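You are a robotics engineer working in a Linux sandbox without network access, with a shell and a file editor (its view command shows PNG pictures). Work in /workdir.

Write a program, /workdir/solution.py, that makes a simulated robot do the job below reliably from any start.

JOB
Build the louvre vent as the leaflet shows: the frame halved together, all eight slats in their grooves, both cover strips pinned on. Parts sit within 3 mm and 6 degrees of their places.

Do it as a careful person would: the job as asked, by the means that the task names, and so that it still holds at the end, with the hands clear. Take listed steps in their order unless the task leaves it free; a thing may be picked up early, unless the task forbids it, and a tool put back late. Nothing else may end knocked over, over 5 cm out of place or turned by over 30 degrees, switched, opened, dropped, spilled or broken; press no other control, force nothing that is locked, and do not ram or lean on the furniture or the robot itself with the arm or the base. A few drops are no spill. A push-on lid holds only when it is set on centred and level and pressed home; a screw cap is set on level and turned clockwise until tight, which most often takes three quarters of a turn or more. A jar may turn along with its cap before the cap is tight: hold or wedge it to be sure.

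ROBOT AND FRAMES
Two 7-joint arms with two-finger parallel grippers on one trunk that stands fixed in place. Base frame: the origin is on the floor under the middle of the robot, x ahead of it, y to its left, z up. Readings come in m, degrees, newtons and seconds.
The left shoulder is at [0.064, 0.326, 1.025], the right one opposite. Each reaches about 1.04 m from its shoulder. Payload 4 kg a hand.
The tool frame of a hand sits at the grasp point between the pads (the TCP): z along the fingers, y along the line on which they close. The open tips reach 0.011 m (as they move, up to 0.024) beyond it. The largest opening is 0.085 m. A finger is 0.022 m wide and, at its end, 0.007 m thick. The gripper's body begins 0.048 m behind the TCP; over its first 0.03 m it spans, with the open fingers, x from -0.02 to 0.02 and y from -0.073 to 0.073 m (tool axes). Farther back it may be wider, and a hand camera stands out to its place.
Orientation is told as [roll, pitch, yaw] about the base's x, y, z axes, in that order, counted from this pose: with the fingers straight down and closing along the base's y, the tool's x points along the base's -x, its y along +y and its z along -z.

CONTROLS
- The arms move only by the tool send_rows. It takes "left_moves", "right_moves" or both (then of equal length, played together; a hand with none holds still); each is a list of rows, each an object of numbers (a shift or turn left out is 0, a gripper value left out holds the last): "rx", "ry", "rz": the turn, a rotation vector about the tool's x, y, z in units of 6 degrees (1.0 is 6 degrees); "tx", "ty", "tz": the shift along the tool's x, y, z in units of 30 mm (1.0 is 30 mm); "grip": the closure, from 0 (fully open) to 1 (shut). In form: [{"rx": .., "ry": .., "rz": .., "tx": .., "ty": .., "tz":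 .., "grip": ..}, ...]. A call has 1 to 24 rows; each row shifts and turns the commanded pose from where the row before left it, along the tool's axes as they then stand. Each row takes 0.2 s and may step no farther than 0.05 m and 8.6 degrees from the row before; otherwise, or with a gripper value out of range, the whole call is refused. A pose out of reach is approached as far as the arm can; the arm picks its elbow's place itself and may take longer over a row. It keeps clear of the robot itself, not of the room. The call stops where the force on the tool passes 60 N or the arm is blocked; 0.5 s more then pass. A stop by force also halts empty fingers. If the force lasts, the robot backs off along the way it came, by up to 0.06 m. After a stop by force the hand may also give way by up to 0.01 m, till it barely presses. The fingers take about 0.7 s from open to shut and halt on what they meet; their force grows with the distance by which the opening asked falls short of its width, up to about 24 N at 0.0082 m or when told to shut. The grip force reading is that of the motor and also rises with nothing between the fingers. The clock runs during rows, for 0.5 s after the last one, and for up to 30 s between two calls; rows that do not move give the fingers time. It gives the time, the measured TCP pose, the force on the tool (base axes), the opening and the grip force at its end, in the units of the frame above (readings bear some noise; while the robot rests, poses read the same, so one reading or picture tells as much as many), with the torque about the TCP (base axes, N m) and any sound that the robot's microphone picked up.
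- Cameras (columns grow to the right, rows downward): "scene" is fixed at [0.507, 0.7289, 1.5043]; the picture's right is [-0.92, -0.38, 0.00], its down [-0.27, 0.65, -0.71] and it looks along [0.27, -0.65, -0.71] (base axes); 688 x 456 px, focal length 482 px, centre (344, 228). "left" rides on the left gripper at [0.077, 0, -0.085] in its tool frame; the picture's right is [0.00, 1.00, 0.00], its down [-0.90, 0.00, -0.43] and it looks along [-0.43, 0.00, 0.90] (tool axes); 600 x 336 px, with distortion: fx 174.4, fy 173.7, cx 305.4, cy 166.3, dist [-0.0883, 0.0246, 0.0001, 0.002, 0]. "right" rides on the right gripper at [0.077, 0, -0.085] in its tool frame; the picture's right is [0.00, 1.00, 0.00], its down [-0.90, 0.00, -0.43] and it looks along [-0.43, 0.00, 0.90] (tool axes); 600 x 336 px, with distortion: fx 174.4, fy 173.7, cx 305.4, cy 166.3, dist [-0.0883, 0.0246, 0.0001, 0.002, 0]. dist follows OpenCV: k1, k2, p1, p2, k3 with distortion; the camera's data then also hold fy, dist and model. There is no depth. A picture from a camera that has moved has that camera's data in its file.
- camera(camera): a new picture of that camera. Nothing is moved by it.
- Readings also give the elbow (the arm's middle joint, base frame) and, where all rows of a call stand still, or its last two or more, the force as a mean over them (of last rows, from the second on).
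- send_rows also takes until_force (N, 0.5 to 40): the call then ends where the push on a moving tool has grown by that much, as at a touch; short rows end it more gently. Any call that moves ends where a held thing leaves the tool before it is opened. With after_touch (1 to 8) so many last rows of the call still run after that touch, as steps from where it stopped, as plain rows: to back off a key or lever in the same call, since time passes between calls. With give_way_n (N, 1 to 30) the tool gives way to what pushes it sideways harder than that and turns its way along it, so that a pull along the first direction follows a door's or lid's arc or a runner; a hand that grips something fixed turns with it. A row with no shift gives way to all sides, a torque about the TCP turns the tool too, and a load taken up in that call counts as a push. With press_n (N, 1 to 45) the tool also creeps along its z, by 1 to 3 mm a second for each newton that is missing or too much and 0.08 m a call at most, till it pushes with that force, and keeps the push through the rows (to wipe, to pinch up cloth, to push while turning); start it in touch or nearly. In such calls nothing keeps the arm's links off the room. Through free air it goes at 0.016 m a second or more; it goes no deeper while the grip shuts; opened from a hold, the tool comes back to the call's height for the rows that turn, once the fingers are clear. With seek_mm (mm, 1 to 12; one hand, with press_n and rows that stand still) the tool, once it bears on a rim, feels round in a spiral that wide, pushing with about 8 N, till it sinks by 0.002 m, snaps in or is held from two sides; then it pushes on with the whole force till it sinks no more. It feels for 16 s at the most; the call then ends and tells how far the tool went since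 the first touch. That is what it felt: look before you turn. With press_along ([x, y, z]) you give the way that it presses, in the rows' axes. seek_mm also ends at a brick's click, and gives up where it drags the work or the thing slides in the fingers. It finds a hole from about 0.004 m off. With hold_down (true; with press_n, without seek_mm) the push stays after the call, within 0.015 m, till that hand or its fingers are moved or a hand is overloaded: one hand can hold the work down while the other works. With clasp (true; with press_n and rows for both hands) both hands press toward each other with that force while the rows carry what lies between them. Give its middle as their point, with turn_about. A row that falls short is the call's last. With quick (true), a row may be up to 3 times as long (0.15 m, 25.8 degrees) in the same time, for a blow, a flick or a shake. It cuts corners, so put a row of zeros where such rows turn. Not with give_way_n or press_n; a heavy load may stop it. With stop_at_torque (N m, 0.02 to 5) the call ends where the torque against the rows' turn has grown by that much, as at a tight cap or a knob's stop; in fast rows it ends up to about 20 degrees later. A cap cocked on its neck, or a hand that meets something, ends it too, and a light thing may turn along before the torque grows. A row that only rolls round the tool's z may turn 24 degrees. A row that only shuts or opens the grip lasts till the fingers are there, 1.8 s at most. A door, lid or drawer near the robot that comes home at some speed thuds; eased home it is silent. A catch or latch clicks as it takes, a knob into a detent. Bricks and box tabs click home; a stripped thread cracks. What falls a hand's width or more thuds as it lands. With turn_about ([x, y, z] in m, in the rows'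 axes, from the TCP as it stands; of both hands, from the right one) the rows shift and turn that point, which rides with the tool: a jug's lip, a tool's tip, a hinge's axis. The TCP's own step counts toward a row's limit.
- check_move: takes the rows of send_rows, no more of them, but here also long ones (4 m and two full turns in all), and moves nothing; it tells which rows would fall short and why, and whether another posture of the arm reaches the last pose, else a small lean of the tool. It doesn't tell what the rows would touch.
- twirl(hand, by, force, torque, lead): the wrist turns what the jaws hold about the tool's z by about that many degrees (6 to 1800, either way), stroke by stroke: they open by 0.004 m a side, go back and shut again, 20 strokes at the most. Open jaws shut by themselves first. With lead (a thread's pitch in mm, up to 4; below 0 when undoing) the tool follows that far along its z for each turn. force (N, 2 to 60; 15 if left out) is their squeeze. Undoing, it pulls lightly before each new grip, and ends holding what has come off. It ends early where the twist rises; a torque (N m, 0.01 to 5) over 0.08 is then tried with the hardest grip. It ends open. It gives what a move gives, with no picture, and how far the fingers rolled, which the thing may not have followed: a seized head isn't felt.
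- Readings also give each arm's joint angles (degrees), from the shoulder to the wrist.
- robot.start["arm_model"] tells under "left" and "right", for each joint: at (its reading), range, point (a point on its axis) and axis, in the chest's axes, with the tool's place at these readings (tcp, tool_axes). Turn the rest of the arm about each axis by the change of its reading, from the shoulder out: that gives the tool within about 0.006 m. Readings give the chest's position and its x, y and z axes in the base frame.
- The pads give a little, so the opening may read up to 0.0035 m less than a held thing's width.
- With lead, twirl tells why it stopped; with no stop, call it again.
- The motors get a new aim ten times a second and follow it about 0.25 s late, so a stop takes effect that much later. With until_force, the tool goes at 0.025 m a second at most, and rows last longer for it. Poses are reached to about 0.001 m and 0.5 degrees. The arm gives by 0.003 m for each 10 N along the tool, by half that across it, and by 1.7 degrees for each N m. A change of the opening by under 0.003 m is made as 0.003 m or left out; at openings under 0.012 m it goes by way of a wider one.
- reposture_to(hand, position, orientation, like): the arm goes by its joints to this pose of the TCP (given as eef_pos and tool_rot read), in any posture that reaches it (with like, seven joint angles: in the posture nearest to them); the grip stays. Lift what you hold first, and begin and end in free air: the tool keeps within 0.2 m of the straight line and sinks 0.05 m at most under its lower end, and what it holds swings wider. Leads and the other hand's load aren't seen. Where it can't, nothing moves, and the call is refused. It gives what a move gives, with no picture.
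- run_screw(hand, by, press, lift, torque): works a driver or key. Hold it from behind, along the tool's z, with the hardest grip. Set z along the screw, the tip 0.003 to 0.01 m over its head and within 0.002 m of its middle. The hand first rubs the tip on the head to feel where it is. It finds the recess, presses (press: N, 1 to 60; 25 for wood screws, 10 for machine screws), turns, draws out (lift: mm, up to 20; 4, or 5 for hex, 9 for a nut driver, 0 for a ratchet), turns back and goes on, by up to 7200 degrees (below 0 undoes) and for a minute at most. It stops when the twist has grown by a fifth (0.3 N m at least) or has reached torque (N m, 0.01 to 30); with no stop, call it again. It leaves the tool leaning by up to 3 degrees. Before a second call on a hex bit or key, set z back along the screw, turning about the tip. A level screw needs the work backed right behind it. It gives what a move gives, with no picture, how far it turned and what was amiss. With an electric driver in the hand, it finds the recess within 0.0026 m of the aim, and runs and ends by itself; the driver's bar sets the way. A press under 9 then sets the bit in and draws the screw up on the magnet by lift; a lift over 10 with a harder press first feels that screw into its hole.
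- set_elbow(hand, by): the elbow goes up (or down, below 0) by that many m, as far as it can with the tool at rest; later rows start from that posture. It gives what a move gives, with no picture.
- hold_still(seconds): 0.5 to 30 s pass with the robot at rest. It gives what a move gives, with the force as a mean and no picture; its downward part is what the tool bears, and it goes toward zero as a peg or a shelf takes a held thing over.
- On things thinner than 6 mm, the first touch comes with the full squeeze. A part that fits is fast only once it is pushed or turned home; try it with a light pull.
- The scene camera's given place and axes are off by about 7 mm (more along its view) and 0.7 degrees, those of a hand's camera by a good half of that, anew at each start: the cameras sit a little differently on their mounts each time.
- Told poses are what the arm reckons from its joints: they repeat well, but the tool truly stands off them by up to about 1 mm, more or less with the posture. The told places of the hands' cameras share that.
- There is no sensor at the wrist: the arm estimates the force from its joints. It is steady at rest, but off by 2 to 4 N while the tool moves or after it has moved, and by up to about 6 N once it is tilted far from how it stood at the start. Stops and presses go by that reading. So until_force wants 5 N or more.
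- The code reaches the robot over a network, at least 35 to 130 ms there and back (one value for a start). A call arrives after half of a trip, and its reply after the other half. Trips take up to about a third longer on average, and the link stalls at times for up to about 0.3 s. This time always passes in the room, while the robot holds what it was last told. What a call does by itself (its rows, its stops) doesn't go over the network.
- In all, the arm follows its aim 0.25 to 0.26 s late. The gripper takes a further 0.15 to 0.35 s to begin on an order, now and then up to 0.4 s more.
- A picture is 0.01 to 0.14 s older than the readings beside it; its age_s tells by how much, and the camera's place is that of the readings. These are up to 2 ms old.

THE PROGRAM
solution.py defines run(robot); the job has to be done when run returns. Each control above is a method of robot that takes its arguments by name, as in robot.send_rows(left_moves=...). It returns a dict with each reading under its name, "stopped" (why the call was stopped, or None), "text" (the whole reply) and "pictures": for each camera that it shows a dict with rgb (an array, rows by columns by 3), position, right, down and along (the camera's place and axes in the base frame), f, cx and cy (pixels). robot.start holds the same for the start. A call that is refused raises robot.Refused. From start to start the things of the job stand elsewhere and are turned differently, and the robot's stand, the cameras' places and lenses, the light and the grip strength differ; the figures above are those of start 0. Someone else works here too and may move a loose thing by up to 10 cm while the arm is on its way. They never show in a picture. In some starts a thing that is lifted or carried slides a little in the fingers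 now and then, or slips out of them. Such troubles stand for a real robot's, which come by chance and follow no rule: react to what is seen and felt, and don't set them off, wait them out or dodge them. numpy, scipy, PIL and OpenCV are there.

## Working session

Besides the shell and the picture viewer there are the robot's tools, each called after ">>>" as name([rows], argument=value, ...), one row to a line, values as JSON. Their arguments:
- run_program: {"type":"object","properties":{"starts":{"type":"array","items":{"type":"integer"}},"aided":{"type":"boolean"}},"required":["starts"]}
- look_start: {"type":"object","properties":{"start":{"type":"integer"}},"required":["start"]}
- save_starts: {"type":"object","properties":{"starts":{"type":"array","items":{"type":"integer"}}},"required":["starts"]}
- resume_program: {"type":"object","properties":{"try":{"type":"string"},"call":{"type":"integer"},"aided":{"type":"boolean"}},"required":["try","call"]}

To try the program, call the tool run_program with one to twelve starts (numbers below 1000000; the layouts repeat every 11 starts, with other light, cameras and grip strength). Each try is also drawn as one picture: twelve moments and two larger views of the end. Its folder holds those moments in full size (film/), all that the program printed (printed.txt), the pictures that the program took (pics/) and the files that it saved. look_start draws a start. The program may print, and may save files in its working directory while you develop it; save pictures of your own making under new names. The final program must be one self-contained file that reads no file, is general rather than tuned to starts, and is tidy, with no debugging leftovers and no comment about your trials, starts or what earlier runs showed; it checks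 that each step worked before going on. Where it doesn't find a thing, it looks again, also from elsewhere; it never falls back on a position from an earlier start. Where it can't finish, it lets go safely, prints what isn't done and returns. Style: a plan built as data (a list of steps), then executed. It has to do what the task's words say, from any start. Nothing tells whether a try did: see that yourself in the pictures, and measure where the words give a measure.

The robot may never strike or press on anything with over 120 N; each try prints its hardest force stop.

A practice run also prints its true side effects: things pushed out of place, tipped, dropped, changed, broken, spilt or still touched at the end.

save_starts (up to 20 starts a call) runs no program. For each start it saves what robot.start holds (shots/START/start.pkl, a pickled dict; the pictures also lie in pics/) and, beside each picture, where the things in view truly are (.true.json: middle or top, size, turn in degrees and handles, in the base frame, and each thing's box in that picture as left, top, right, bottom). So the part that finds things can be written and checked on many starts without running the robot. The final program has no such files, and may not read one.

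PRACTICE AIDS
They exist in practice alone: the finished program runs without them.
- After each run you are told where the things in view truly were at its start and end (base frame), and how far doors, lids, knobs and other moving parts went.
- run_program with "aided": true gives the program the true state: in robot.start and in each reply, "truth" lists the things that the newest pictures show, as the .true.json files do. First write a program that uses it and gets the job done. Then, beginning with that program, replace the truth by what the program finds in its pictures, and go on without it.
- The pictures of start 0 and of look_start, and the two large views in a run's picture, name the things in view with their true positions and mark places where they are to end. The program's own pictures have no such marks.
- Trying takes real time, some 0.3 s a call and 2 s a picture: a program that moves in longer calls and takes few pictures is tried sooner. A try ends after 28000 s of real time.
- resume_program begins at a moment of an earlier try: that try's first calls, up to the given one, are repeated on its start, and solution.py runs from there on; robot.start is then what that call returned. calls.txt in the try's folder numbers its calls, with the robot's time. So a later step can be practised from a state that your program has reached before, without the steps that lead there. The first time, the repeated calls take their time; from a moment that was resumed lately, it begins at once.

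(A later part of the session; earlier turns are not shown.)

```bash
cd /workdir && cat src/e_hand.py; cat lg; ./lg 041_start45 380 470 all | cut -c1-220
```

```text
# ---------------------------------------------------------------- hands

WRIST = 309.0  # from the tool's origin back to the wrist
REACH = 715.0  # from shoulder to wrist, with some to spare
JITTER = np.diag(np.square([0.33] * 3 + [0.16] * 3))  # of the arm about its commanded pose


@functools.lru_cache(None)
def gripper_points(width):
    """Points on the gripper, its camera and the wrist in the tool's axes."""
    points = []
    for index, piece in enumerate(gripper_outline(width)):
        spacing, half, profile = (4.0, 7.0, 10.0)[min(index // 2, 2)], piece[-1][0], np.array(piece[:4])
        for start, end in zip(profile, np.roll(profile, 1, 0)):
            for point in np.linspace(start, end, int(norm(end - start) / spacing) + 1, endpoint=False):
                points += [(x, *point[1:]) for x in np.linspace(-half, half, int(2 * half / spacing) + 2)]
    points += itertools.product(range(50, 101, 12), range(-24, 25, 12), (-74, -94, -114))
    points += [48 * out - z * UP for out in compass(16) for z in range(100, 320, 20)]
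    return np.array(points)


class Hand:
    """One arm with its gripper and camera. Goals are given in the table's coordinates."""

    def __init__(self, robot, name):
        self.robot, self.name, self.side = robot, name, 1 if name == 'left' else -1
        self.load, self.grip = None, None  # the held part and its pose in the tool's axes
        self.warp, self.margin = np.eye(4), 12
        self.read(robot.start, anchor=True)
        picture = robot.start['pictures'][name]
        self.eye = shift(*(1000 * np.array(picture['position']) - self.pose[:3, 3]) @ camera_axes(picture))

    def read(self, reply, anchor=False):
        value = lambda key: np.array(reply[f'{self.name}_{key}'], float)
        self.pose = shift(*1000 * value('eef_pos')) @ turn('xyz', value('tool_rot')) @ DOWN
        self.width, self.force = 1000 * value('width'), value('contact_force')
        if anchor:
            self.aim, self.doubt = self.pose, JITTER
        if self.load:
            self.load.pose = self.pose @ self.grip

    @property
    def at(self):
        """The commanded pose."""
        return inv(self.warp) @ self.aim

    @property
    def load_at(self):
        """Where the held part is."""
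        return inv(self.warp) @ self.load.pose

    @property
    def load_points(self):
        return carry(self.grip, self.load.shape.hull) if self.load else ()

    def stretch(self, tool):
        return norm(carry(tool, (0, 0, -WRIST)) - (60, 330 * self.side, 1025))

    def yaw(self, tool):
        """The heading of the closing axis, counted the way that the wrist can turn."""
        return self.side * ((self.side * np.degrees(np.arctan2(-tool[0, 1], tool[1, 1])) + 70) % 360 - 70)

    def reaches(self, tool):
        return 330 < self.stretch(tool) < REACH and -35 < self.side * self.yaw(tool) < 250

    def rows(self, goals, pace, swing):
        """Rows through the goals, of pace mm and swing degrees at the most, and the pose that they end at."""
        poses = [self.aim]
        for goal in goals:
            start, goal = poses[-1], self.warp @ goal
            way = untwist(inv(start) @ goal)
            count = int(max(norm(way[:3]) / pace, norm(way[3:]) / swing)) + 1
            poses += [blend(start, goal, (index + 1) / count) for index in range(count)]
        return [dict(zip(('tx', 'ty', 'tz', 'rx', 'ry', 'rz'), (untwist(inv(a) @ b) / [30, 30, 30, 6, 6, 6]).tolist()))
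                for a, b in zip(poses, poses[1:])], poses[-1]

    def can_follow(self, goals):
        rows, _ = self.rows(goals, 400, 80)
        try:
            return 'every row is in reach' in self.robot.check_move(**{f'{self.name}_moves': rows})['text']
        except self.robot.Refused:
            return False

    def view(self):
        return View(self, self.robot.camera(camera=self.name)['pictures'][self.name])

    def reposture(self, goal, like):
        angles = Rotation.from_matrix((goal @ DOWN)[:3, :3]).as_euler('xyz', degrees=True)
        self.read(self.robot.reposture_to(hand=self.name, position=(goal[:3, 3] / 1000).tolist(),
                                          orientation=angles.tolist(), like=list(like)), anchor=True)

    def send(self, rows, **options):
        reply = self.robot.send_rows(**{f'{self.name}_moves': rows}, **options)
        self.read(reply, anchor=bool(reply['stopped']) or 'press_n' in options)
        if self.load and (self.width < 3 or 'left the tool' in str(reply['stopped'])):
            part, self.load = self.load, None
            part.astray = True
            raise Trouble(f'the {part.name} slipped out of the fingers')
        return reply['stopped']

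    def fingers(self, opening):
        self.send([{'grip': 1 - opening / 85}])

    def take(self, part, grip):
        self.load, self.grip = part, grip
        part.pose, part.base = self.pose @ grip, None

    def release(self, play):
        """Opens the fingers by so many mm."""
        self.load.pose, self.load = self.load_at, None
        self.fingers(min(self.width + play, 85))

    def move(self, *goals, opening=None, pace=45.0, contact=False, **options):
        """Goes through the goals at pace mm a row. Returns why the arm stopped early, if it did."""
        rows, end = self.rows(goals, pace, 8)
        if opening is not None:
            rows[0]['grip'] = 1 - opening / 85
        for first in range(0, len(rows), 24):
            stopped = self.send(rows[first:first + 24], **options)
            if stopped:
                return stopped
        self.follow(end, contact)
        return None

    def follow(self, aim, contact):
        """Rows add to a commanded pose that is never told, so it is filtered from the readings in free air."""
        back = inv(aim) @ self.aim
        spread = np.kron(np.eye(2), back[:3, :3])
        spread[:3, 3:] = np.radians(np.cross(back[:3, 3], back[:3, :3].T).T)
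        self.aim, self.doubt = aim, spread @ self.doubt @ spread.T + 0.02 * JITTER
        if not contact:
            error = untwist(inv(aim) @ self.pose)
            if error @ np.linalg.solve(self.doubt + JITTER, error) > 150:
                self.aim, self.doubt = self.pose, JITTER
            else:
                gain = self.doubt @ inv(self.doubt + JITTER)
                self.aim, self.doubt = aim @ twist(gain @ error), self.doubt - gain @ self.doubt

    def bring(self, *poses, **options):
        """Moves the held part through the poses."""
        return self.move(*(pose @ inv(self.grip) for pose in poses), **options)

    def short_of(self, goal, way):
        """How far the tool stands short of the goal along a way."""
        return (goal - inv(self.warp) @ self.pose)[:3, 3] @ way / norm(way)

    def ease(self, *poses, lag=2.5):
        """Eases the held part through the poses into a joint. Returns whether it went all the way, but for lag mm."""
        tools = [self.at, *(pose @ inv(self.grip) for pose in poses)]
        stopped = self.move(*tools[1:], pace=2.5, until_force=10, contact=True)
        return not stopped and self.short_of(tools[-1], (tools[-1] - tools[-2])[:3, 3]) < lag

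    def rub(self, goal, force):
        """Presses straight down with the force and goes to the goal, or as far under it as that takes."""
        rows, _ = self.rows([goal], norm((goal - self.at)[:3, 3]) / 16, 8)
        self.send([{'grip': 1}] * 6 + rows, press_n=force, press_along=(-self.aim[2, :3]).tolist())

    def feel(self, goal, step=2.0):
        """Goes to the goal in steps. Returns by how many mm something that it met keeps it short, else 0.

        The arm yields so softly that a touch shows in its lag long before it shows in the force.
        """
        start = self.at
        way = (goal - start)[:3, 3]
        for share in np.linspace(0, 1, int(norm(way) / step) + 2)[1:]:
            aim = blend(start, goal, share)
            if self.move(aim, contact=True) or self.short_of(aim, way) > 1.6:
                return max(self.short_of(goal, way), 0.1)
        return 0.0
#!/bin/bash
# lg RUN from to [all]
f=/workdir/runs/$1/dev.txt
if [ "$4" = all ]; then pat='^$'; elif [ "$4" = fits ]; then pat='  move\|   frame'; else pat='  move\|   frame\|   end . \+\[\|far side \+\[\|near side \+\[\|^[^ ]* fit \|====\|SEATED True\|EASE True'; fi
awk -F'[][]' -v a=$2 -v b=$3 '$2>=a && $2<=b' $f | grep -v "$pat" | cut -c1-${W:-160}
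[380]   move left [652.7 165.6 891.4] err [0.58 0.14 0.3 ] F [ 1.2 -0.7 -3.4] w 15.6 st 490 
[381] fit left 1 warp [ 0.    0.02  0.01 -0.    0.   -0.  ] ((6, 4, 2.5, 2),)
[381]        slat 8  [ 0.99  0.14  0.   -0.    0.    0.04] [[22, 30], [3, 3]]  TRUE [ 1.  -0.7  0.2]
[382]   move left [653.2 165.1 865. ] err [ 0.03 -0.34  0.02] F [-0.3 -1.5 -2.1] w 15.6 st 483 
[383]   move left [653.3 165.4 834.5] err [ 0.13 -0.04 -0.48] F [ 1.1 -2.8 -1.9] w 15.6 st 478 
[385]   move left [ 608.8 -121.1  835.5] err [-0.01  0.28  0.13] F [ 0.5 -2.5 -3.1] w 8.1 st 698 
[386] fit left 1 warp [ 0.37  0.4  -0.31 -0.01  0.04  0.03] ((6, 4, 2.5, 2),)
[386]        frame  [-0.65  1.    0.   -0.    0.    0.2 ] [[0, 0], [0, 0]]  
[386]        far side  [-0.66  1.28 -0.   -0.    0.    0.2 ] [[0, 0], [3, 9]] missed TRUE [ 0.3 -0.7  0.2]
[386]        near side  [-0.64  0.7   0.   -0.    0.    0.21] [[112, 135], [31, 55]]  TRUE [ 0.2 -0.8  0.2]
[386]        end 1  [-1.12  1.   -0.   -0.    0.    0.2 ] [[0, 0], [4, 9]] missed TRUE [ 1.  -1.4  0.2]
[386]        end 2  [-0.2   1.04  0.   -0.    0.    0.19] [[12, 40], [11, 11]] missed TRUE [ 0.1 -0.9  0.2]
[386]        slat 8 HELD [ 0.    0.39 -0.84 -0.   -0.   -0.  ] [[3, 4], [3, 3]] missed TRUE [-0.   0.   1.4]
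[386] NOTE_GRIP 0.9
[387]   move left [ 609.5 -117.7  831.8] err [ 0.27 -0.09 -0.15] F [-0.1 -2.5 -3.7] w 8.1 st 695 
[388]   move left [ 609.5 -112.7  819.6] err [-0.4   0.36  0.31] F [-0.4 -1.7 -2.2] w 8.1 st 691 
[388] EASE True
[389]   move left [ 611.5 -104.3  808.5] err [0.34 0.07 0.15] F [-2.5 -2.5 -3.3] w 8.1 st 685 
[389] EASE True
[391]   move left [ 609.1 -115.8  825.6] err [-0.39  0.02 -0.29] F [-2.7 -2.1 -3.2] w 12.7 st 694 
[392]   move left [657.4 -11.4 855.7] err [0.34 0.29 0.15] F [-0.6 -0.6 -0.3] w 0.0 st 668 
[393] fit left 1 warp [-0.01 -0.07  0.6  -0.05  0.01  0.  ] ((6, 4, 2.5, 2),)
[393]        frame  [ 0.41 -0.89 -0.    0.    0.   -0.17] [[0, 0], [0, 0]]  
[393]        far side  [ 0.38 -0.82 -0.    0.   -0.   -0.17] [[68, 68], [27, 39]]  TRUE [-0.1  0.1  0.2]
[393]        near side  [ 0.43 -0.65 -0.    0.    0.   -0.16] [[67, 67], [24, 39]]  TRUE [-0.2 -0.2  0.2]
[393]        end 1  [ 0.82 -0.89  0.    0.    0.   -0.17] [[0, 0], [0, 0]] missed TRUE [-0.8 -0.6  0.2]
[393]        end 2  [ 0.05 -1.04 -0.    0.    0.    0.04] [[69, 82], [17, 22]]  TRUE [ 0.2 -0.8  0.2]
[393]        slat 8  [ 0.14 -0.79  0.29  0.53  0.21 -0.13] [[46, 46], [0, 0]]  TRUE [-0.5  0.2  0.3]
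[393] SEATED True
[393] ==== slat 8
[393] ---- begin checking the slats
[394]   move left [ 481.2  360.  1019.4] err [ 1.18  0.06 -0.38] F [-0.2  0.5 -0.9] w 0.0 st 521 
[395]   move right [ 640.3 -126.7  870.7] err [0.34 0.32 0.41] F [ 2.8 -1.7  2.9] w 0.0 st 590 
[397]   move right [662.7  21.7 870.5] err [0.26 0.42 0.38] F [1.  0.2 2.6] w 0.0 st 650 
[398] fit right 2 warp [ 0.12  0.39 -0.68 -0.02  0.05  0.01] ((6, 4, 2.5, 2),)
[398]        frame  [ 0.37 -0.07  0.    0.   -0.    0.15] [[0, 0], [0, 0]]  
[398]        far side  [ 0.14 -0.55  0.    0.   -0.    0.02] [[175, 175], [76, 93]]  TRUE [-0.2  0.7  0.2]
[398]        near side  [ 0.26 -0.57 -0.    0.   -0.    0.02] [[174, 175], [57, 90]]  TRUE [-0.5  0.4  0.2]
[398]        end 1  [ 0.15 -0.63  0.    0.   -0.    0.14] [[69, 82], [22, 22]]  TRUE [-1.   0.   0.2]
[398]        end 2  [ 0.26 -0.59 -0.    0.   -0.    0.01] [[58, 71], [22, 22]]  TRUE [-0.1 -0.3  0.2]
[398]        slat 1  [ 0.07  0.1  -0.08 -0.5   0.2   0.13] [[48, 48], [0, 0]]  TRUE [ 0.3 -0.8  0.5]
[398]        slat 2  [ 0.15 -0.03 -1.13 -0.08  0.23  0.13] [[34, 46], [0, 0]]  TRUE [ 0.6 -0.8  1.7]
[398]        slat 3  [ 0.23 -0.25 -1.04  0.13 -0.12  0.27] [[91, 92], [0, 0]]  TRUE [-0.1 -0.1  1.3]
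[398]        slat 4  [ 0.31  0.07 -1.36 -0.21  1.21  0.24] [[39, 76], [0, 0]] missed TRUE [-1.4 -0.9  1.9] BIG at [0.664, 0.035, 0.764] yaw -98.0 tilt 35
[398]        slat 5  [ 0.38 -0.05 -0.68  0.06 -0.32  0.3 ] [[62, 64], [0, 0]]  TRUE [-0.7 -0.   0.8]
[398]        slat 6  [ 1.18 -0.02  0.75 -0.23  0.63  0.11] [[48, 48], [1, 1]]  TRUE [-1.4 -0.5 -0.4]
[398]        slat 7  [ 0.53 -0.01 -0.65 -0.2   0.35  0.13] [[47, 47], [0, 0]]  TRUE [-1.3 -0.8  1.1]
[398]        slat 8  [ 0.61 -0.08 -0.36  0.19  0.18  0.13] [[23, 47], [0, 0]] missed TRUE [-1.1 -0.   0.5]
[398] SEATED True
[398] SEATED True
[398] SEATED True
[398] SEATED False
[398] SEATED True
[398] SEATED True
[398] SEATED True
[398] SEATED False
[398] PRINT checking the slats: not all slats lie home
[398] ---- begin slat 4
[399]   move right [ 479.8 -400.1 1020.9] err [-0.19  0.19  0.14] F [ 0.7 -0.9  0.4] w 0.0 st 522 
[400]   move left [674.6 101.2 853.6] err [-0.   -0.51 -0.71] F [ 1.   1.1 -1.1] w 0.0 st 653 
[401] fit left 1 warp [ 0.01 -0.02  0.27 -0.08  0.01  0.  ] ((6, 4, 2.5, 2),)
[401]        frame  [-0.37  0.12 -0.    0.    0.   -0.03] [[0, 0], [0, 0]]  
[401]        far side  [-0.41  0.38 -0.    0.   -0.   -0.04] [[105, 106], [29, 45]]  TRUE [0.2 0.3 0.2]
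[401]        near side  [-0.33  0.16 -0.    0.    0.   -0.03] [[104, 104], [24, 45]]  TRUE [-0.1  0.2  0.2]
[401]        end 1  [-0.28  0.12  0.    0.    0.   -0.03] [[0, 0], [0, 0]] missed TRUE [-0.7 -0.1  0.2]
[401]        end 2  [-0.45  0.12 -0.    0.    0.   -0.03] [[0, 0], [0, 0]] missed TRUE [ 0.4 -0.4  0.2]
[401]        slat 4  [-0.35  0.04 -0.14  0.46  0.1  -0.02] [[32, 46], [0, 0]]  TRUE [-0.6 -0.2  0.4]
[401] SEATED True
[401] ==== slat 4
[401] ---- begin slat 8
[402]   move left [656.7 -13.1 854.3] err [-0.07 -0.52 -0.11] F [ 0.5 -1.8  0.4] w 0.0 st 668 
[403] fit left 1 warp [-0.   -0.02  0.29 -0.03 -0.   -0.  ] ((6, 4, 2.5, 2),)
[403]        frame  [ 0.19  0.35 -0.    0.   -0.    0.04] [[0, 0], [0, 0]]  
[403]        far side  [ 0.19  0.05 -0.    0.   -0.    0.04] [[67, 67], [25, 39]]  TRUE [0.  0.2 0.2]
[403]        near side  [ 0.19  0.3  -0.    0.    0.    0.04] [[67, 67], [23, 39]]  TRUE [-0.3 -0.1  0.2]
[403]        end 1  [ 0.1   0.35  0.    0.   -0.    0.04] [[0, 0], [0, 0]] missed TRUE [-0.8 -0.5  0.2]
[403]        end 2  [ 0.28  0.44 -0.    0.   -0.    0.02] [[70, 82], [17, 22]]  TRUE [ 0.1 -0.8  0.2]
[403]        slat 8  [ 0.25  0.23 -0.    0.48  0.13  0.04] [[36, 47], [0, 0]]  TRUE [-0.5 -0.  -0. ]
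[403] SEATED True
[403] ==== slat 8
[403] ---- begin checking the slats
[404]   move left [ 479.8  360.  1020. ] err [-0.2   0.02  0.12] F [ 1.   0.3 -0.9] w 0.0 st 519 
[405]   move right [ 640.  -127.8  871. ] err [-0.39 -0.51  0.42] F [ 1.6 -0.7  0.7] w 0.0 st 589 
[407]   move right [662.9  20.7 870.4] err [ 0.11 -0.33 -0.12] F [ 0.7 -1.6  1.6] w 0.0 st 651 
[408] fit right 2 warp [-0.03  0.32 -0.71 -0.01  0.03 -0.03] ((6, 4, 2.5, 2),)
< truncated lines 262-290 >
...  0.62 -0.    0.   -0.   -0.02] [[91, 92], [32, 47]]  TRUE [-0.2  0.2  0.2]
[411]        end 1  [-0.29  0.31  0.    0.   -0.    0.04] [[47, 62], [21, 22]]  TRUE [-0.7 -0.1  0.2]
[411]        end 2  [-0.38  0.57 -0.    0.   -0.   -0.02] [[0, 0], [0, 0]] missed TRUE [ 0.2 -0.5  0.2]
[411]        slat 2  [-0.3   0.43 -0.82  0.43 -0.49 -0.03] [[31, 46], [0, 0]]  TRUE [ 1.  -0.5  1. ]
[411] SEATED True
[411] ==== slat 2
[411] ---- begin slat 4
[412]   move left [675.  102.3 855.5] err [0.63 0.13 1.12] F [-0.5  0.5 -1.3] w 0.0 st 652 
[413] fit left 1 warp [ 0.   -0.01  0.09 -0.05  0.    0.  ] ((6, 4, 2.5, 2),)
[413]        frame  [-0.08  0.06 -0.    0.    0.   -0.02] [[0, 0], [0, 0]]  
[413]        far side  [-0.09  0.13 -0.    0.   -0.   -0.02] [[107, 107], [30, 45]]  TRUE [0.2 0.1 0.2]
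[413]        near side  [-0.07  0.08 -0.    0.    0.   -0.01] [[105, 106], [28, 45]]  TRUE [-0.2  0.1  0.2]
[413]        end 1  [-0.04  0.06  0.    0.    0.   -0.02] [[0, 0], [0, 0]] missed TRUE [-0.7 -0.2  0.2]
[413]        end 2  [-0.12  0.06 -0.    0.    0.   -0.02] [[0, 0], [0, 0]] missed TRUE [ 0.3 -0.5  0.2]
[413]        slat 4  [-0.07 -0.01 -0.07  0.47 -0.09 -0.01] [[37, 46], [0, 0]]  TRUE [-0.5 -0.4  0.5]
[413] SEATED True
[413] ==== slat 4
[413] ---- begin slat 8
[414]   move left [656.2 -13.  854.7] err [-0.68 -0.52  0.08] F [0.5 0.3 0.7] w 0.0 st 666 
[415] fit left 1 warp [-0.   -0.04  0.42 -0.03  0.01  0.  ] ((6, 4, 2.5, 2),)
[415]        frame  [ 0.25  0.15 -0.    0.    0.   -0.02] [[0, 0], [0, 0]]  
[415]        far side  [ 0.24 -0.07 -0.    0.    0.   -0.02] [[68, 68], [25, 39]]  TRUE [-0.1  0.1  0.2]
[415]        near side  [ 0.25  0.18 -0.    0.    0.   -0.02] [[67, 67], [20, 39]]  TRUE [-0.4 -0.1  0.2]
[415]        end 1  [ 0.3   0.15  0.    0.    0.   -0.02] [[0, 0], [0, 0]] missed TRUE [-1.  -0.4  0.2]
[415]        end 2  [ 0.23  0.36 -0.    0.    0.    0.04] [[70, 82], [17, 22]]  TRUE [ 0.1 -0.9  0.2]
[415]        slat 8  [ 0.21  0.08 -0.33  0.44  0.2  -0.01] [[24, 46], [0, 0]] missed TRUE [-0.6 -0.   0.4]
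[415] SEATED False
[416]   move left [ 640.2 -122.1  826.8] err [ 0.62  0.4  -0.09] F [ 1.2  0.  -3.4] w 0.0 st 718 
[417]   move left [ 639.9 -122.3  826.8] err [ 0.32  0.2  -0.09] F [ 1.4  0.  -3.3] w 0.0 st 718 
[419]   move left [ 642.3 -104.9  803. ] err [-0.01 -1.14  3.13] F [-2.1 -2.2  1.3] w 0.0 st 703 
[420]   move left [ 638.5 -122.6  827.5] err [-1.08 -0.1   0.61] F [-1.8 -3.  -0.9] w 0.0 st 717 
[420] PRESS 0.2 6s
[421]   move left [657.7 -12.5 854.7] err [ 0.51 -0.01  0.33] F [-0.3 -0.1 -0.2] w 0.0 st 668 
[422] fit left 1 warp [-0.   -0.02  0.24 -0.07 -0.01 -0.  ] ((6, 4, 2.5, 2),)
[422]        frame  [ 0.09 -0.03 -0.    0.   -0.   -0.02] [[0, 0], [0, 0]]  
[422]        far side  [ 0.08 -0.12 -0.    0.   -0.   -0.02] [[67, 67], [25, 39]]  TRUE [-0.1  0.3  0.2]
[422]        near side  [ 0.09 -0.   -0.    0.   -0.   -0.01] [[67, 67], [22, 39]]  TRUE [-0.5 -0.1  0.2]
[422]        end 1  [ 0.13 -0.03  0.    0.   -0.   -0.02] [[0, 0], [0, 0]] missed TRUE [-1.1 -0.3  0.2]
[422]        end 2  [ 0.11 -0.03 -0.    0.   -0.   -0.01] [[71, 82], [17, 22]]  TRUE [-0.  -0.8  0.2]
[422]        slat 8  [ 0.06 -0.07 -0.15  0.45 -0.37 -0.03] [[32, 47], [0, 0]]  TRUE [-1.4 -0.   0.3]
[422] SEATED True
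[422] ==== slat 8
[422] ---- begin checking the slats
[423]   move left [ 479.8  360.1 1020.1] err [-0.19  0.16 -0.08] F [ 1.2 -0.1  0.4] w 0.0 st 519 
[424]   move right [ 639.8 -126.9  870.1] err [-0.6   0.31 -0.44] F [ 1.3 -1.1  0.8] w 0.0 st 589 
[426]   move right [663.   20.9 870.6] err [ 0.18 -0.2   0.07] F [ 0.7 -0.5  1.8] w 0.0 st 651 
[427] fit right 2 warp [-0.01  0.18 -0.65  0.03  0.03  0.01] ((6, 4, 2.5, 2),)
[427]        frame  [-0.14 -0.46  0.    0.   -0.    0.09] [[0, 0], [0, 0]]  
[427]        far side  [-0.01 -0.45  0.    0.   -0.    0.09] [[176, 176], [73, 93]]  TRUE [-0.1  0.7  0.2]
[427]        near side  [-0.13 -0.57 -0.    0.   -0.    0.05] [[175, 176], [59, 93]]  TRUE [-0.4  0.5  0.2]
[427]        end 1  [-0.36 -0.58  0.    0.   -0.    0.07] [[73, 82], [22, 22]]  TRUE [-0.8  0.3  0.2]
[427]        end 2  [-0.06 -0.86  0.    0.   -0.    0.1 ] [[59, 71], [22, 22]]  TRUE [0.  0.  0.2]
[427]        slat 1  [-0.32 -0.28 -0.32 -0.3  -0.19  0.11] [[47, 47], [0, 0]]  TRUE [ 0.4 -0.5  0.8]
[427]        slat 2  [-0.27 -0.38 -1.04  0.13 -0.34  0.06] [[23, 46], [0, 0]] missed TRUE [ 0.8 -0.4  1.7]
[427]        slat 3  [-0.22 -0.4  -1.06 -0.11 -0.42  0.09] [[92, 92], [0, 0]]  TRUE [ 0.1 -0.   1.3]
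[427]        slat 4  [-0.18 -0.76 -3.6   0.94  0.04  0.14] [[39, 75], [0, 0]] missed TRUE [-0.7  0.4  4.2] BIG at [0.664, 0.035, 0.764] yaw -98.0 tilt 35
[427]        slat 5  [-0.13 -0.2   0.5  -0.18 -0.13  0.12] [[66, 67], [0, 0]]  TRUE [-0.5  0.  -0.4]
[427]        slat 6  [-0.09 -0.36 -0.89 -0.02  0.3   0.05] [[46, 46], [0, 0]]  TRUE [-0.3 -0.   1.2]
[427]        slat 7  [-0.05 -0.29 -0.26 -0.35 -0.14  0.07] [[47, 47], [0, 0]]  TRUE [-0.7 -0.5  0.8]
[427]        slat 8  [ 0.   -0.34 -0.11 -0.23 -0.25  0.06] [[38, 47], [0, 0]]  TRUE [-1.5  0.1  0.3]
[427] SEATED True
[427] SEATED False
[427] SEATED True
[427] SEATED False
[427] SEATED True
[427] SEATED True
[427] SEATED True
[427] SEATED True
[427] PRINT checking the slats: not all slats lie home
[427] ---- begin slat 2
[428]   move right [ 480.2 -399.6 1020.4] err [0.31 0.52 0.08] F [ 0.8 -0.3  0.8] w 0.0 st 522 
[429]   move left [682.9 158.6 854.1] err [-0.27 -0.43 -0.68] F [ 1.3 -3.4 -0.2] w 0.0 st 654 
[430] fit left 1 warp [ 0.   -0.02  0.28 -0.07 -0.   -0.  ] ((6, 4, 2.5, 2),)
[430]        frame  [-0.23  0.42 -0.    0.   -0.    0.03] [[0, 0], [0, 0]]  
[430]        far side  [-0.26  0.55 -0.    0.   -0.    0.03] [[91, 92], [32, 47]]  TRUE [0.1 0.2 0.2]
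[430]        near side  [-0.2   0.39 -0.    0.    0.    0.02] [[92, 92], [31, 47]]  TRUE [-0.2  0.1  0.2]
[430]        end 1  [-0.31  0.37  0.    0.    0.    0.01] [[46, 62], [20, 22]]  TRUE [-0.4 -0.1  0.2]
[430]        end 2  [-0.16  0.42 -0.    0.   -0.    0.03] [[0, 0], [0, 0]] missed TRUE [ 0.2 -0.4  0.2]
[430]        slat 2  [-0.27  0.31 -0.96  0.39 -0.42  0.  ] [[30, 46], [0, 0]]  TRUE [ 1.  -0.5  1.2]
[430] SEATED True
[430] ==== slat 2
[430] ---- begin slat 4
[431]   move left [673.9 102.5 854.5] err [-0.39  0.3   0.02] F [ 1.7 -1.9  1.4] w 0.0 st 651 
[432] fit left 1 warp [-0.   -0.01  0.1  -0.08  0.03  0.  ] ((6, 4, 2.5, 2),)
[432]        frame  [ 0.17  0.08 -0.    0.    0.   -0.04] [[0, 0], [0, 0]]  
[432]        far side  [ 0.13  0.09 -0.    0.    0.   -0.05] [[106, 106], [28, 45]]  TRUE [-0.   0.1  0.2]
[432]        near side  [ 0.2   0.14  0.    0.    0.   -0.03] [[104, 104], [24, 45]]  TRUE [-0.4 -0.1  0.2]
[432]        end 1  [ 0.26  0.08  0.    0.    0.   -0.04] [[0, 0], [0, 0]] missed TRUE [-0.7 -0.2  0.2]
[432]        end 2  [ 0.07  0.08 -0.    0.    0.   -0.04] [[0, 0], [0, 0]] missed TRUE [ 0.1 -0.5  0.2]
[432]        slat 4  [ 0.18  0.01  0.05  0.52  0.06 -0.03] [[46, 46], [0, 0]]  TRUE [-0.8 -0.5  0.4]
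[432] SEATED True
[432] ==== slat 4
[432] ---- begin checking the slats
[433]   move left [ 479.9  360.  1020.4] err [-0.12  0.07  0.02] F [ 2.1  0.5 -2.9] w 0.0 st 519 
[434]   move right [ 640.7 -126.3  869.1] err [ 0.35  0.63 -1.24] F [0.8 0.1 0.7] w 0.0 st 590 
[436]   move right [663.   21.9 871. ] err [0.28 0.51 0.57] F [ 0.7 -1.1  0.6] w 0.0 st 652 
[437] fit right 2 warp [-0.11  0.02 -0.56  0.04  0.   -0.05] ((6, 4, 2.5, 2),)
[437]        frame  [ 0.38 -0.8   0.    0.   -0.   -0.  ] [[0, 0], [0, 0]]  
[437]        far side  [ 0.46 -1.04  0.    0.   -0.    0.01] [[175, 176], [65, 93]]  TRUE [-0.5  1.1  0.2]
[437]        near side  [ 0.3  -0.91  0.    0.   -0.   -0.01] [[175, 176], [57, 93]]  TRUE [-0.7  0.9  0.2]
[437]        end 1  [ 0.47 -0.71  0.    0.   -0.   -0.01] [[69, 82], [22, 22]]  TRUE [-1.2  0.5  0.2]
[437]        end 2  [ 0.37 -0.94  0.    0.   -0.   -0.09] [[59, 71], [22, 22]]  TRUE [-0.3  0.5  0.2]
[437]        slat 1  [ 0.39 -0.57 -0.47 -0.25  0.27  0.01] [[46, 46], [0, 0]]  TRUE [-0.2 -0.1  0.9]
[437]        slat 2  [ 0.39 -0.61 -1.31 -0.1  -0.13 -0.  ] [[41, 46], [0, 0]]  TRUE [ 0.3 -0.3  1.9]
[437]        slat 3  [ 0.39 -0.61 -0.71 -0.34  0.16  0.06] [[92, 92], [0, 0]]  TRUE [-0.6  0.2  1. ]
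[437]        slat 4  [ 0.36 -1.11 -5.95  1.1   2.24 -0.09] [[39, 76], [0, 0]] missed TRUE [-2.2  0.9  6.4] BIG at [0.664, 0.035, 0.764] yaw -98.0 tilt 35
[437]        slat 5  [ 0.39 -0.53 -0.61 -0.18 -0.59  0.1 ] [[63, 63], [0, 0]]  TRUE [-0.7  0.4  0.7]
[437]        slat 6  [ 0.38 -0.65 -0.71  0.03 -0.43 -0.02] [[46, 46], [0, 0]]  TRUE [-0.4  0.4  1. ]
[437]        slat 7  [ 0.38 -0.58 -0.51 -0.26 -0.01 -0.02] [[46, 46], [0, 0]]  TRUE [-1.1 -0.2  1. ]
[437]        slat 8  [ 0.37 -0.58 -0.31 -0.37  0.18  0.01] [[46, 46], [0, 0]]  TRUE [-2.   0.3  0.5]
[437] SEATED True
[437] SEATED True
[437] SEATED True
[437] SEATED False
[437] SEATED True
[437] SEATED True
[437] SEATED True
[437] SEATED True
[437] PRINT checking the slats: not all slats lie home
[437] ---- begin slat 4
[438]   move right [ 480.4 -400.  1020.1] err [ 0.09  0.14 -0.16] F [1.6 0.9 0.1] w 0.0 st 523 
[439]   move left [674.5 101.1 854.4] err [-0.23 -0.18 -0.33] F [ 1.3  0.  -0.4] w 0.0 st 653 
[440] fit left 1 warp [ 0.01 -0.01  0.2  -0.07 -0.02 -0.  ] ((6, 4, 2.5, 2),)
[440]        frame  [-0.55  0.76 -0.    0.   -0.    0.01] [[0, 0], [0, 0]]  
[440]        far side  [-0.6   1.03  0.    0.   -0.    0.  ] [[105, 106], [31, 45]]  TRUE [0.1 0.1 0.2]
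[440]        near side  [-0.51  0.75 -0.    0.    0.    0.01] [[104, 105], [27, 45]]  TRUE [-0.2  0.1  0.2]
[440]        end 1  [-0.57  0.76  0.    0.   -0.    0.01] [[0, 0], [0, 0]] missed TRUE [-0.6 -0.2  0.2]
[440]        end 2  [-0.53  0.76 -0.    0.   -0.    0.01] [[0, 0], [0, 0]] missed TRUE [ 0.3 -0.3  0.2]
[440]        slat 4  [-0.55  0.56 -0.2   0.45  0.43  0.02] [[28, 46], [0, 0]]  TRUE [-0.7 -0.3  0.2]
[440] SEATED True
[440] ==== slat 4
[440] ---- begin checking the slats
[441]   move left [ 479.8  359.8 1020.6] err [-0.16 -0.15  0.54] F [ 0.9 -0.3 -1. ] w 0.0 st 518 
[442]   move right [ 640.4 -126.3  870. ] err [ 0.15  0.54 -0.22] F [ 0.4 -0.4  0.6] w 0.0 st 590 
[444]   move right [662.3  21.6 870.2] err [-0.14  0.09 -0.12] F [ 1.6 -1.3  0.3] w 0.0 st 651 
[445] fit right 2 warp [-0.09  0.08 -0.44 -0.03  0.02 -0.02] ((6, 4, 2.5, 2),)
[445]        frame  [ 0.17 -0.26  0.   -0.   -0.    0.08] [[0, 0], [0, 0]]  
[445]        far side  [ 0.23 -0.43  0.    0.    0.    0.05] [[177, 177], [64, 93]]  TRUE [-0.1  0.5  0.2]
[445]        near side  [ 0.14 -0.38  0.   -0.   -0.    0.06] [[175, 176], [55, 93]]  TRUE [-0.3  0.5  0.2]
[445]        end 1  [ 0.11 -0.47 -0.   -0.   -0.    0.05] [[70, 82], [22, 22]]  TRUE [-0.7  0.2  0.2]
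[445]        end 2  [ 0.23 -0.18  0.   -0.   -0.    0.13] [[59, 71], [22, 22]]  TRUE [ 0.  -0.1  0.2]
[445]        slat 1  [-0.01 -0.1  -0.2  -0.38 -0.23  0.1 ] [[47, 47], [0, 0]]  TRUE [ 0.6 -0.5  0.5]
[445]        slat 2  [ 0.04 -0.2  -1.18  0.01  0.08  0.09] [[27, 46], [0, 0]] missed TRUE [ 0.8 -0.5  1.7]
[445]        slat 3  [ 0.09 -0.23 -0.96 -0.24 -0.35  0.08] [[92, 92], [0, 0]]  TRUE [ 0.1 -0.1  1.1]
[445]        slat 4  [ 0.12 -0.61 -4.56  0.96  1.69 -0.01] [[38, 75], [0, 0]] missed TRUE [-1.4  0.4  5. ] BIG at [0.664, 0.035, 0.764] yaw -98.0 tilt 35
[445]        slat 5  [ 0.17 -0.09 -0.38 -0.22 -0.34  0.22] [[63, 64], [0, 0]]  TRUE [-0.4  0.   0.4]
[445]        slat 6  [ 0.21 -0.22 -1.72  0.08  0.36  0.08] [[46, 46], [0, 0]]  TRUE [-0.3  0.1  1.9]
[445]        slat 7  [ 0.26 -0.15 -0.85 -0.25  0.24  0.1 ] [[46, 46], [0, 0]]  TRUE [-1.  -0.5  1.2]
[445]        slat 8  [ 0.3  -0.16 -0.17 -0.36 -0.11  0.06] [[41, 47], [0, 0]]  TRUE [-1.6 -0.   0.2]
[445] SEATED True
[445] SEATED False
[445] SEATED True
[445] SEATED False
[445] SEATED True
[445] SEATED True
[445] SEATED True
[445] SEATED True
[445] PRINT checking the slats: not all slats lie home
[445] ---- begin slat 2
[446]   move right [ 480.2 -399.8 1020.8] err [0.15 0.26 0.17] F [ 2.4 -0.5  1.2] w 0.0 st 523 
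[447]   move left [683.2 159.1 854.5] err [ 0.21 -0.08 -0.21] F [ 0.6 -1.   0.1] w 0.0 st 652 
[448] fit left 1 warp [ 0.   -0.    0.16 -0.03  0.01  0.  ] ((6, 4, 2.5, 2),)
[448]        frame  [-0.27  0.63 -0.    0.    0.   -0.08] [[0, 0], [0, 0]]  
[448]        far side  [-0.29  0.57 -0.    0.   -0.   -0.08] [[92, 92], [38, 47]]  TRUE [ 0.2 -0.   0.2]
[448]        near side  [-0.25  0.73 -0.    0.    0.   -0.08] [[92, 92], [32, 47]]  TRUE [-0.1 -0.2  0.2]
[448]        end 1  [-0.11  0.77  0.    0.    0.    0.04] [[50, 63], [21, 22]]  TRUE [-0.6 -0.5  0.2]
[448]        end 2  [-0.45  0.63 -0.    0.    0.   -0.08] [[0, 0], [0, 0]] missed TRUE [ 0.5 -0.8  0.2]
[448]        slat 2  [-0.16  0.48 -0.69  0.41 -0.07 -0.06] [[23, 47], [0, 0]] missed TRUE [ 0.9 -0.8  1. ]
[448] SEATED False
[449]   move left [665.7  49.  828.5] err [ 0.36 -0.75  1.34] F [-1.3  0.  -4.4] w 0.0 st 604 
[450]   move left [665.6  49.5 827.7] err [ 0.26 -0.25  0.54] F [-1.2 -0.1 -4.5] w 0.0 st 605 
[452]   move left [667.7  67.3 803. ] err [-0.36 -1.2   2.86] F [-2.8 -0.9  2. ] w 0.0 st 592 
[453]   move left [665.6  50.2 826.7] err [ 0.26  0.45 -0.46] F [-0.7 -1.4 -3. ] w 0.0 st 604 
[453] PRESS 0.1 6s
[454]   move left [682.8 159.5 855. ] err [-0.11 -0.27  0.36] F [-1.1 -0.8 -1.4] w 0.0 st 652 
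[455] fit left 1 warp [ 0.   -0.02  0.15 -0.03  0.    0.  ] ((6, 4, 2.5, 2),)
[455]        frame  [-0.22 -0.4  -0.    0.    0.   -0.01] [[0, 0], [0, 0]]  
[455]        far side  [-0.22 -0.36 -0.    0.    0.   -0.01] [[92, 93], [37, 47]]  TRUE [0.4 0.3 0.2]
[455]        near side  [-0.21 -0.39 -0.    0.    0.   -0.01] [[92, 92], [34, 48]]  TRUE [0.1 0.2 0.2]
[455]        end 1  [-0.3  -0.34  0.    0.    0.   -0.18] [[49, 64], [21, 22]]  TRUE [-0.3 -0.2  0.2]
[455]        end 2  [-0.24 -0.4  -0.    0.    0.   -0.01] [[0, 0], [0, 0]] missed TRUE [ 0.7 -0.4  0.2]
[455]        slat 2  [-0.21 -0.37  0.03  0.4   0.8   0.02] [[26, 46], [0, 0]] missed TRUE [ 0.8 -0.5  0.7]
[455] SEATED False
[455] PRINT slat 2: the slat 2 does not lie home in its grooves
[456]   move left [655.7  95.1 893.1] err [ 0.19 -0.19  0.76] F [-1.3 -1.7 -3. ] w 0.0 st 525 
[458]   move left [647.6  26.6 891.9] err [ 0.13 -0.42 -0.38] F [ 0.2  1.4 -2.8] w 0.0 st 708 
[460]   move left [706.6 169.1 891.4] err [ 0.38  0.88 -0.19] F [-1.4 -0.7 -0.6] w 0.0 st 622 
[462]   move left [654.7  72.5 890.6] err [ 0.42 -0.58 -0.07] F [-1.1 -0.5 -2.4] w 0.0 st 712 
[464]   move left [652.5 199.8 887.3] err [-0.47 -0.19  0.49] F [ 1.5 -0.7  0.1] w 0.0 st 544 
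[465] fit left 5 warp [ 0.09 -0.31  0.2  -0.03  0.03 -0.04] ()
[465] SEARCH 5 80000 share 0.15 [679.53  95.35 772.19] tilt 64 7s TRUE [6.3 8.2 1.4] BIG at [0.674, 0.092, 0.764] yaw -98.0 tilt 35
[466]   move left [ 479.3  359.6 1019.6] err [-0.7  -0.36 -0.39] F [ 1.   0.2 -2.3] w 0.0 st 518 
[467]   move right [ 676.1 -128.8  950.8] err [-0.08 -0.73  0.49] F [0.2 0.1 0.8] w 0.0 st 629 
[469]   move right [ 707.8 -256.   888.8] err [-0.29 -0.38  0.27] F [ 0.3 -0.7  1.1] w 0.0 st 499 
```

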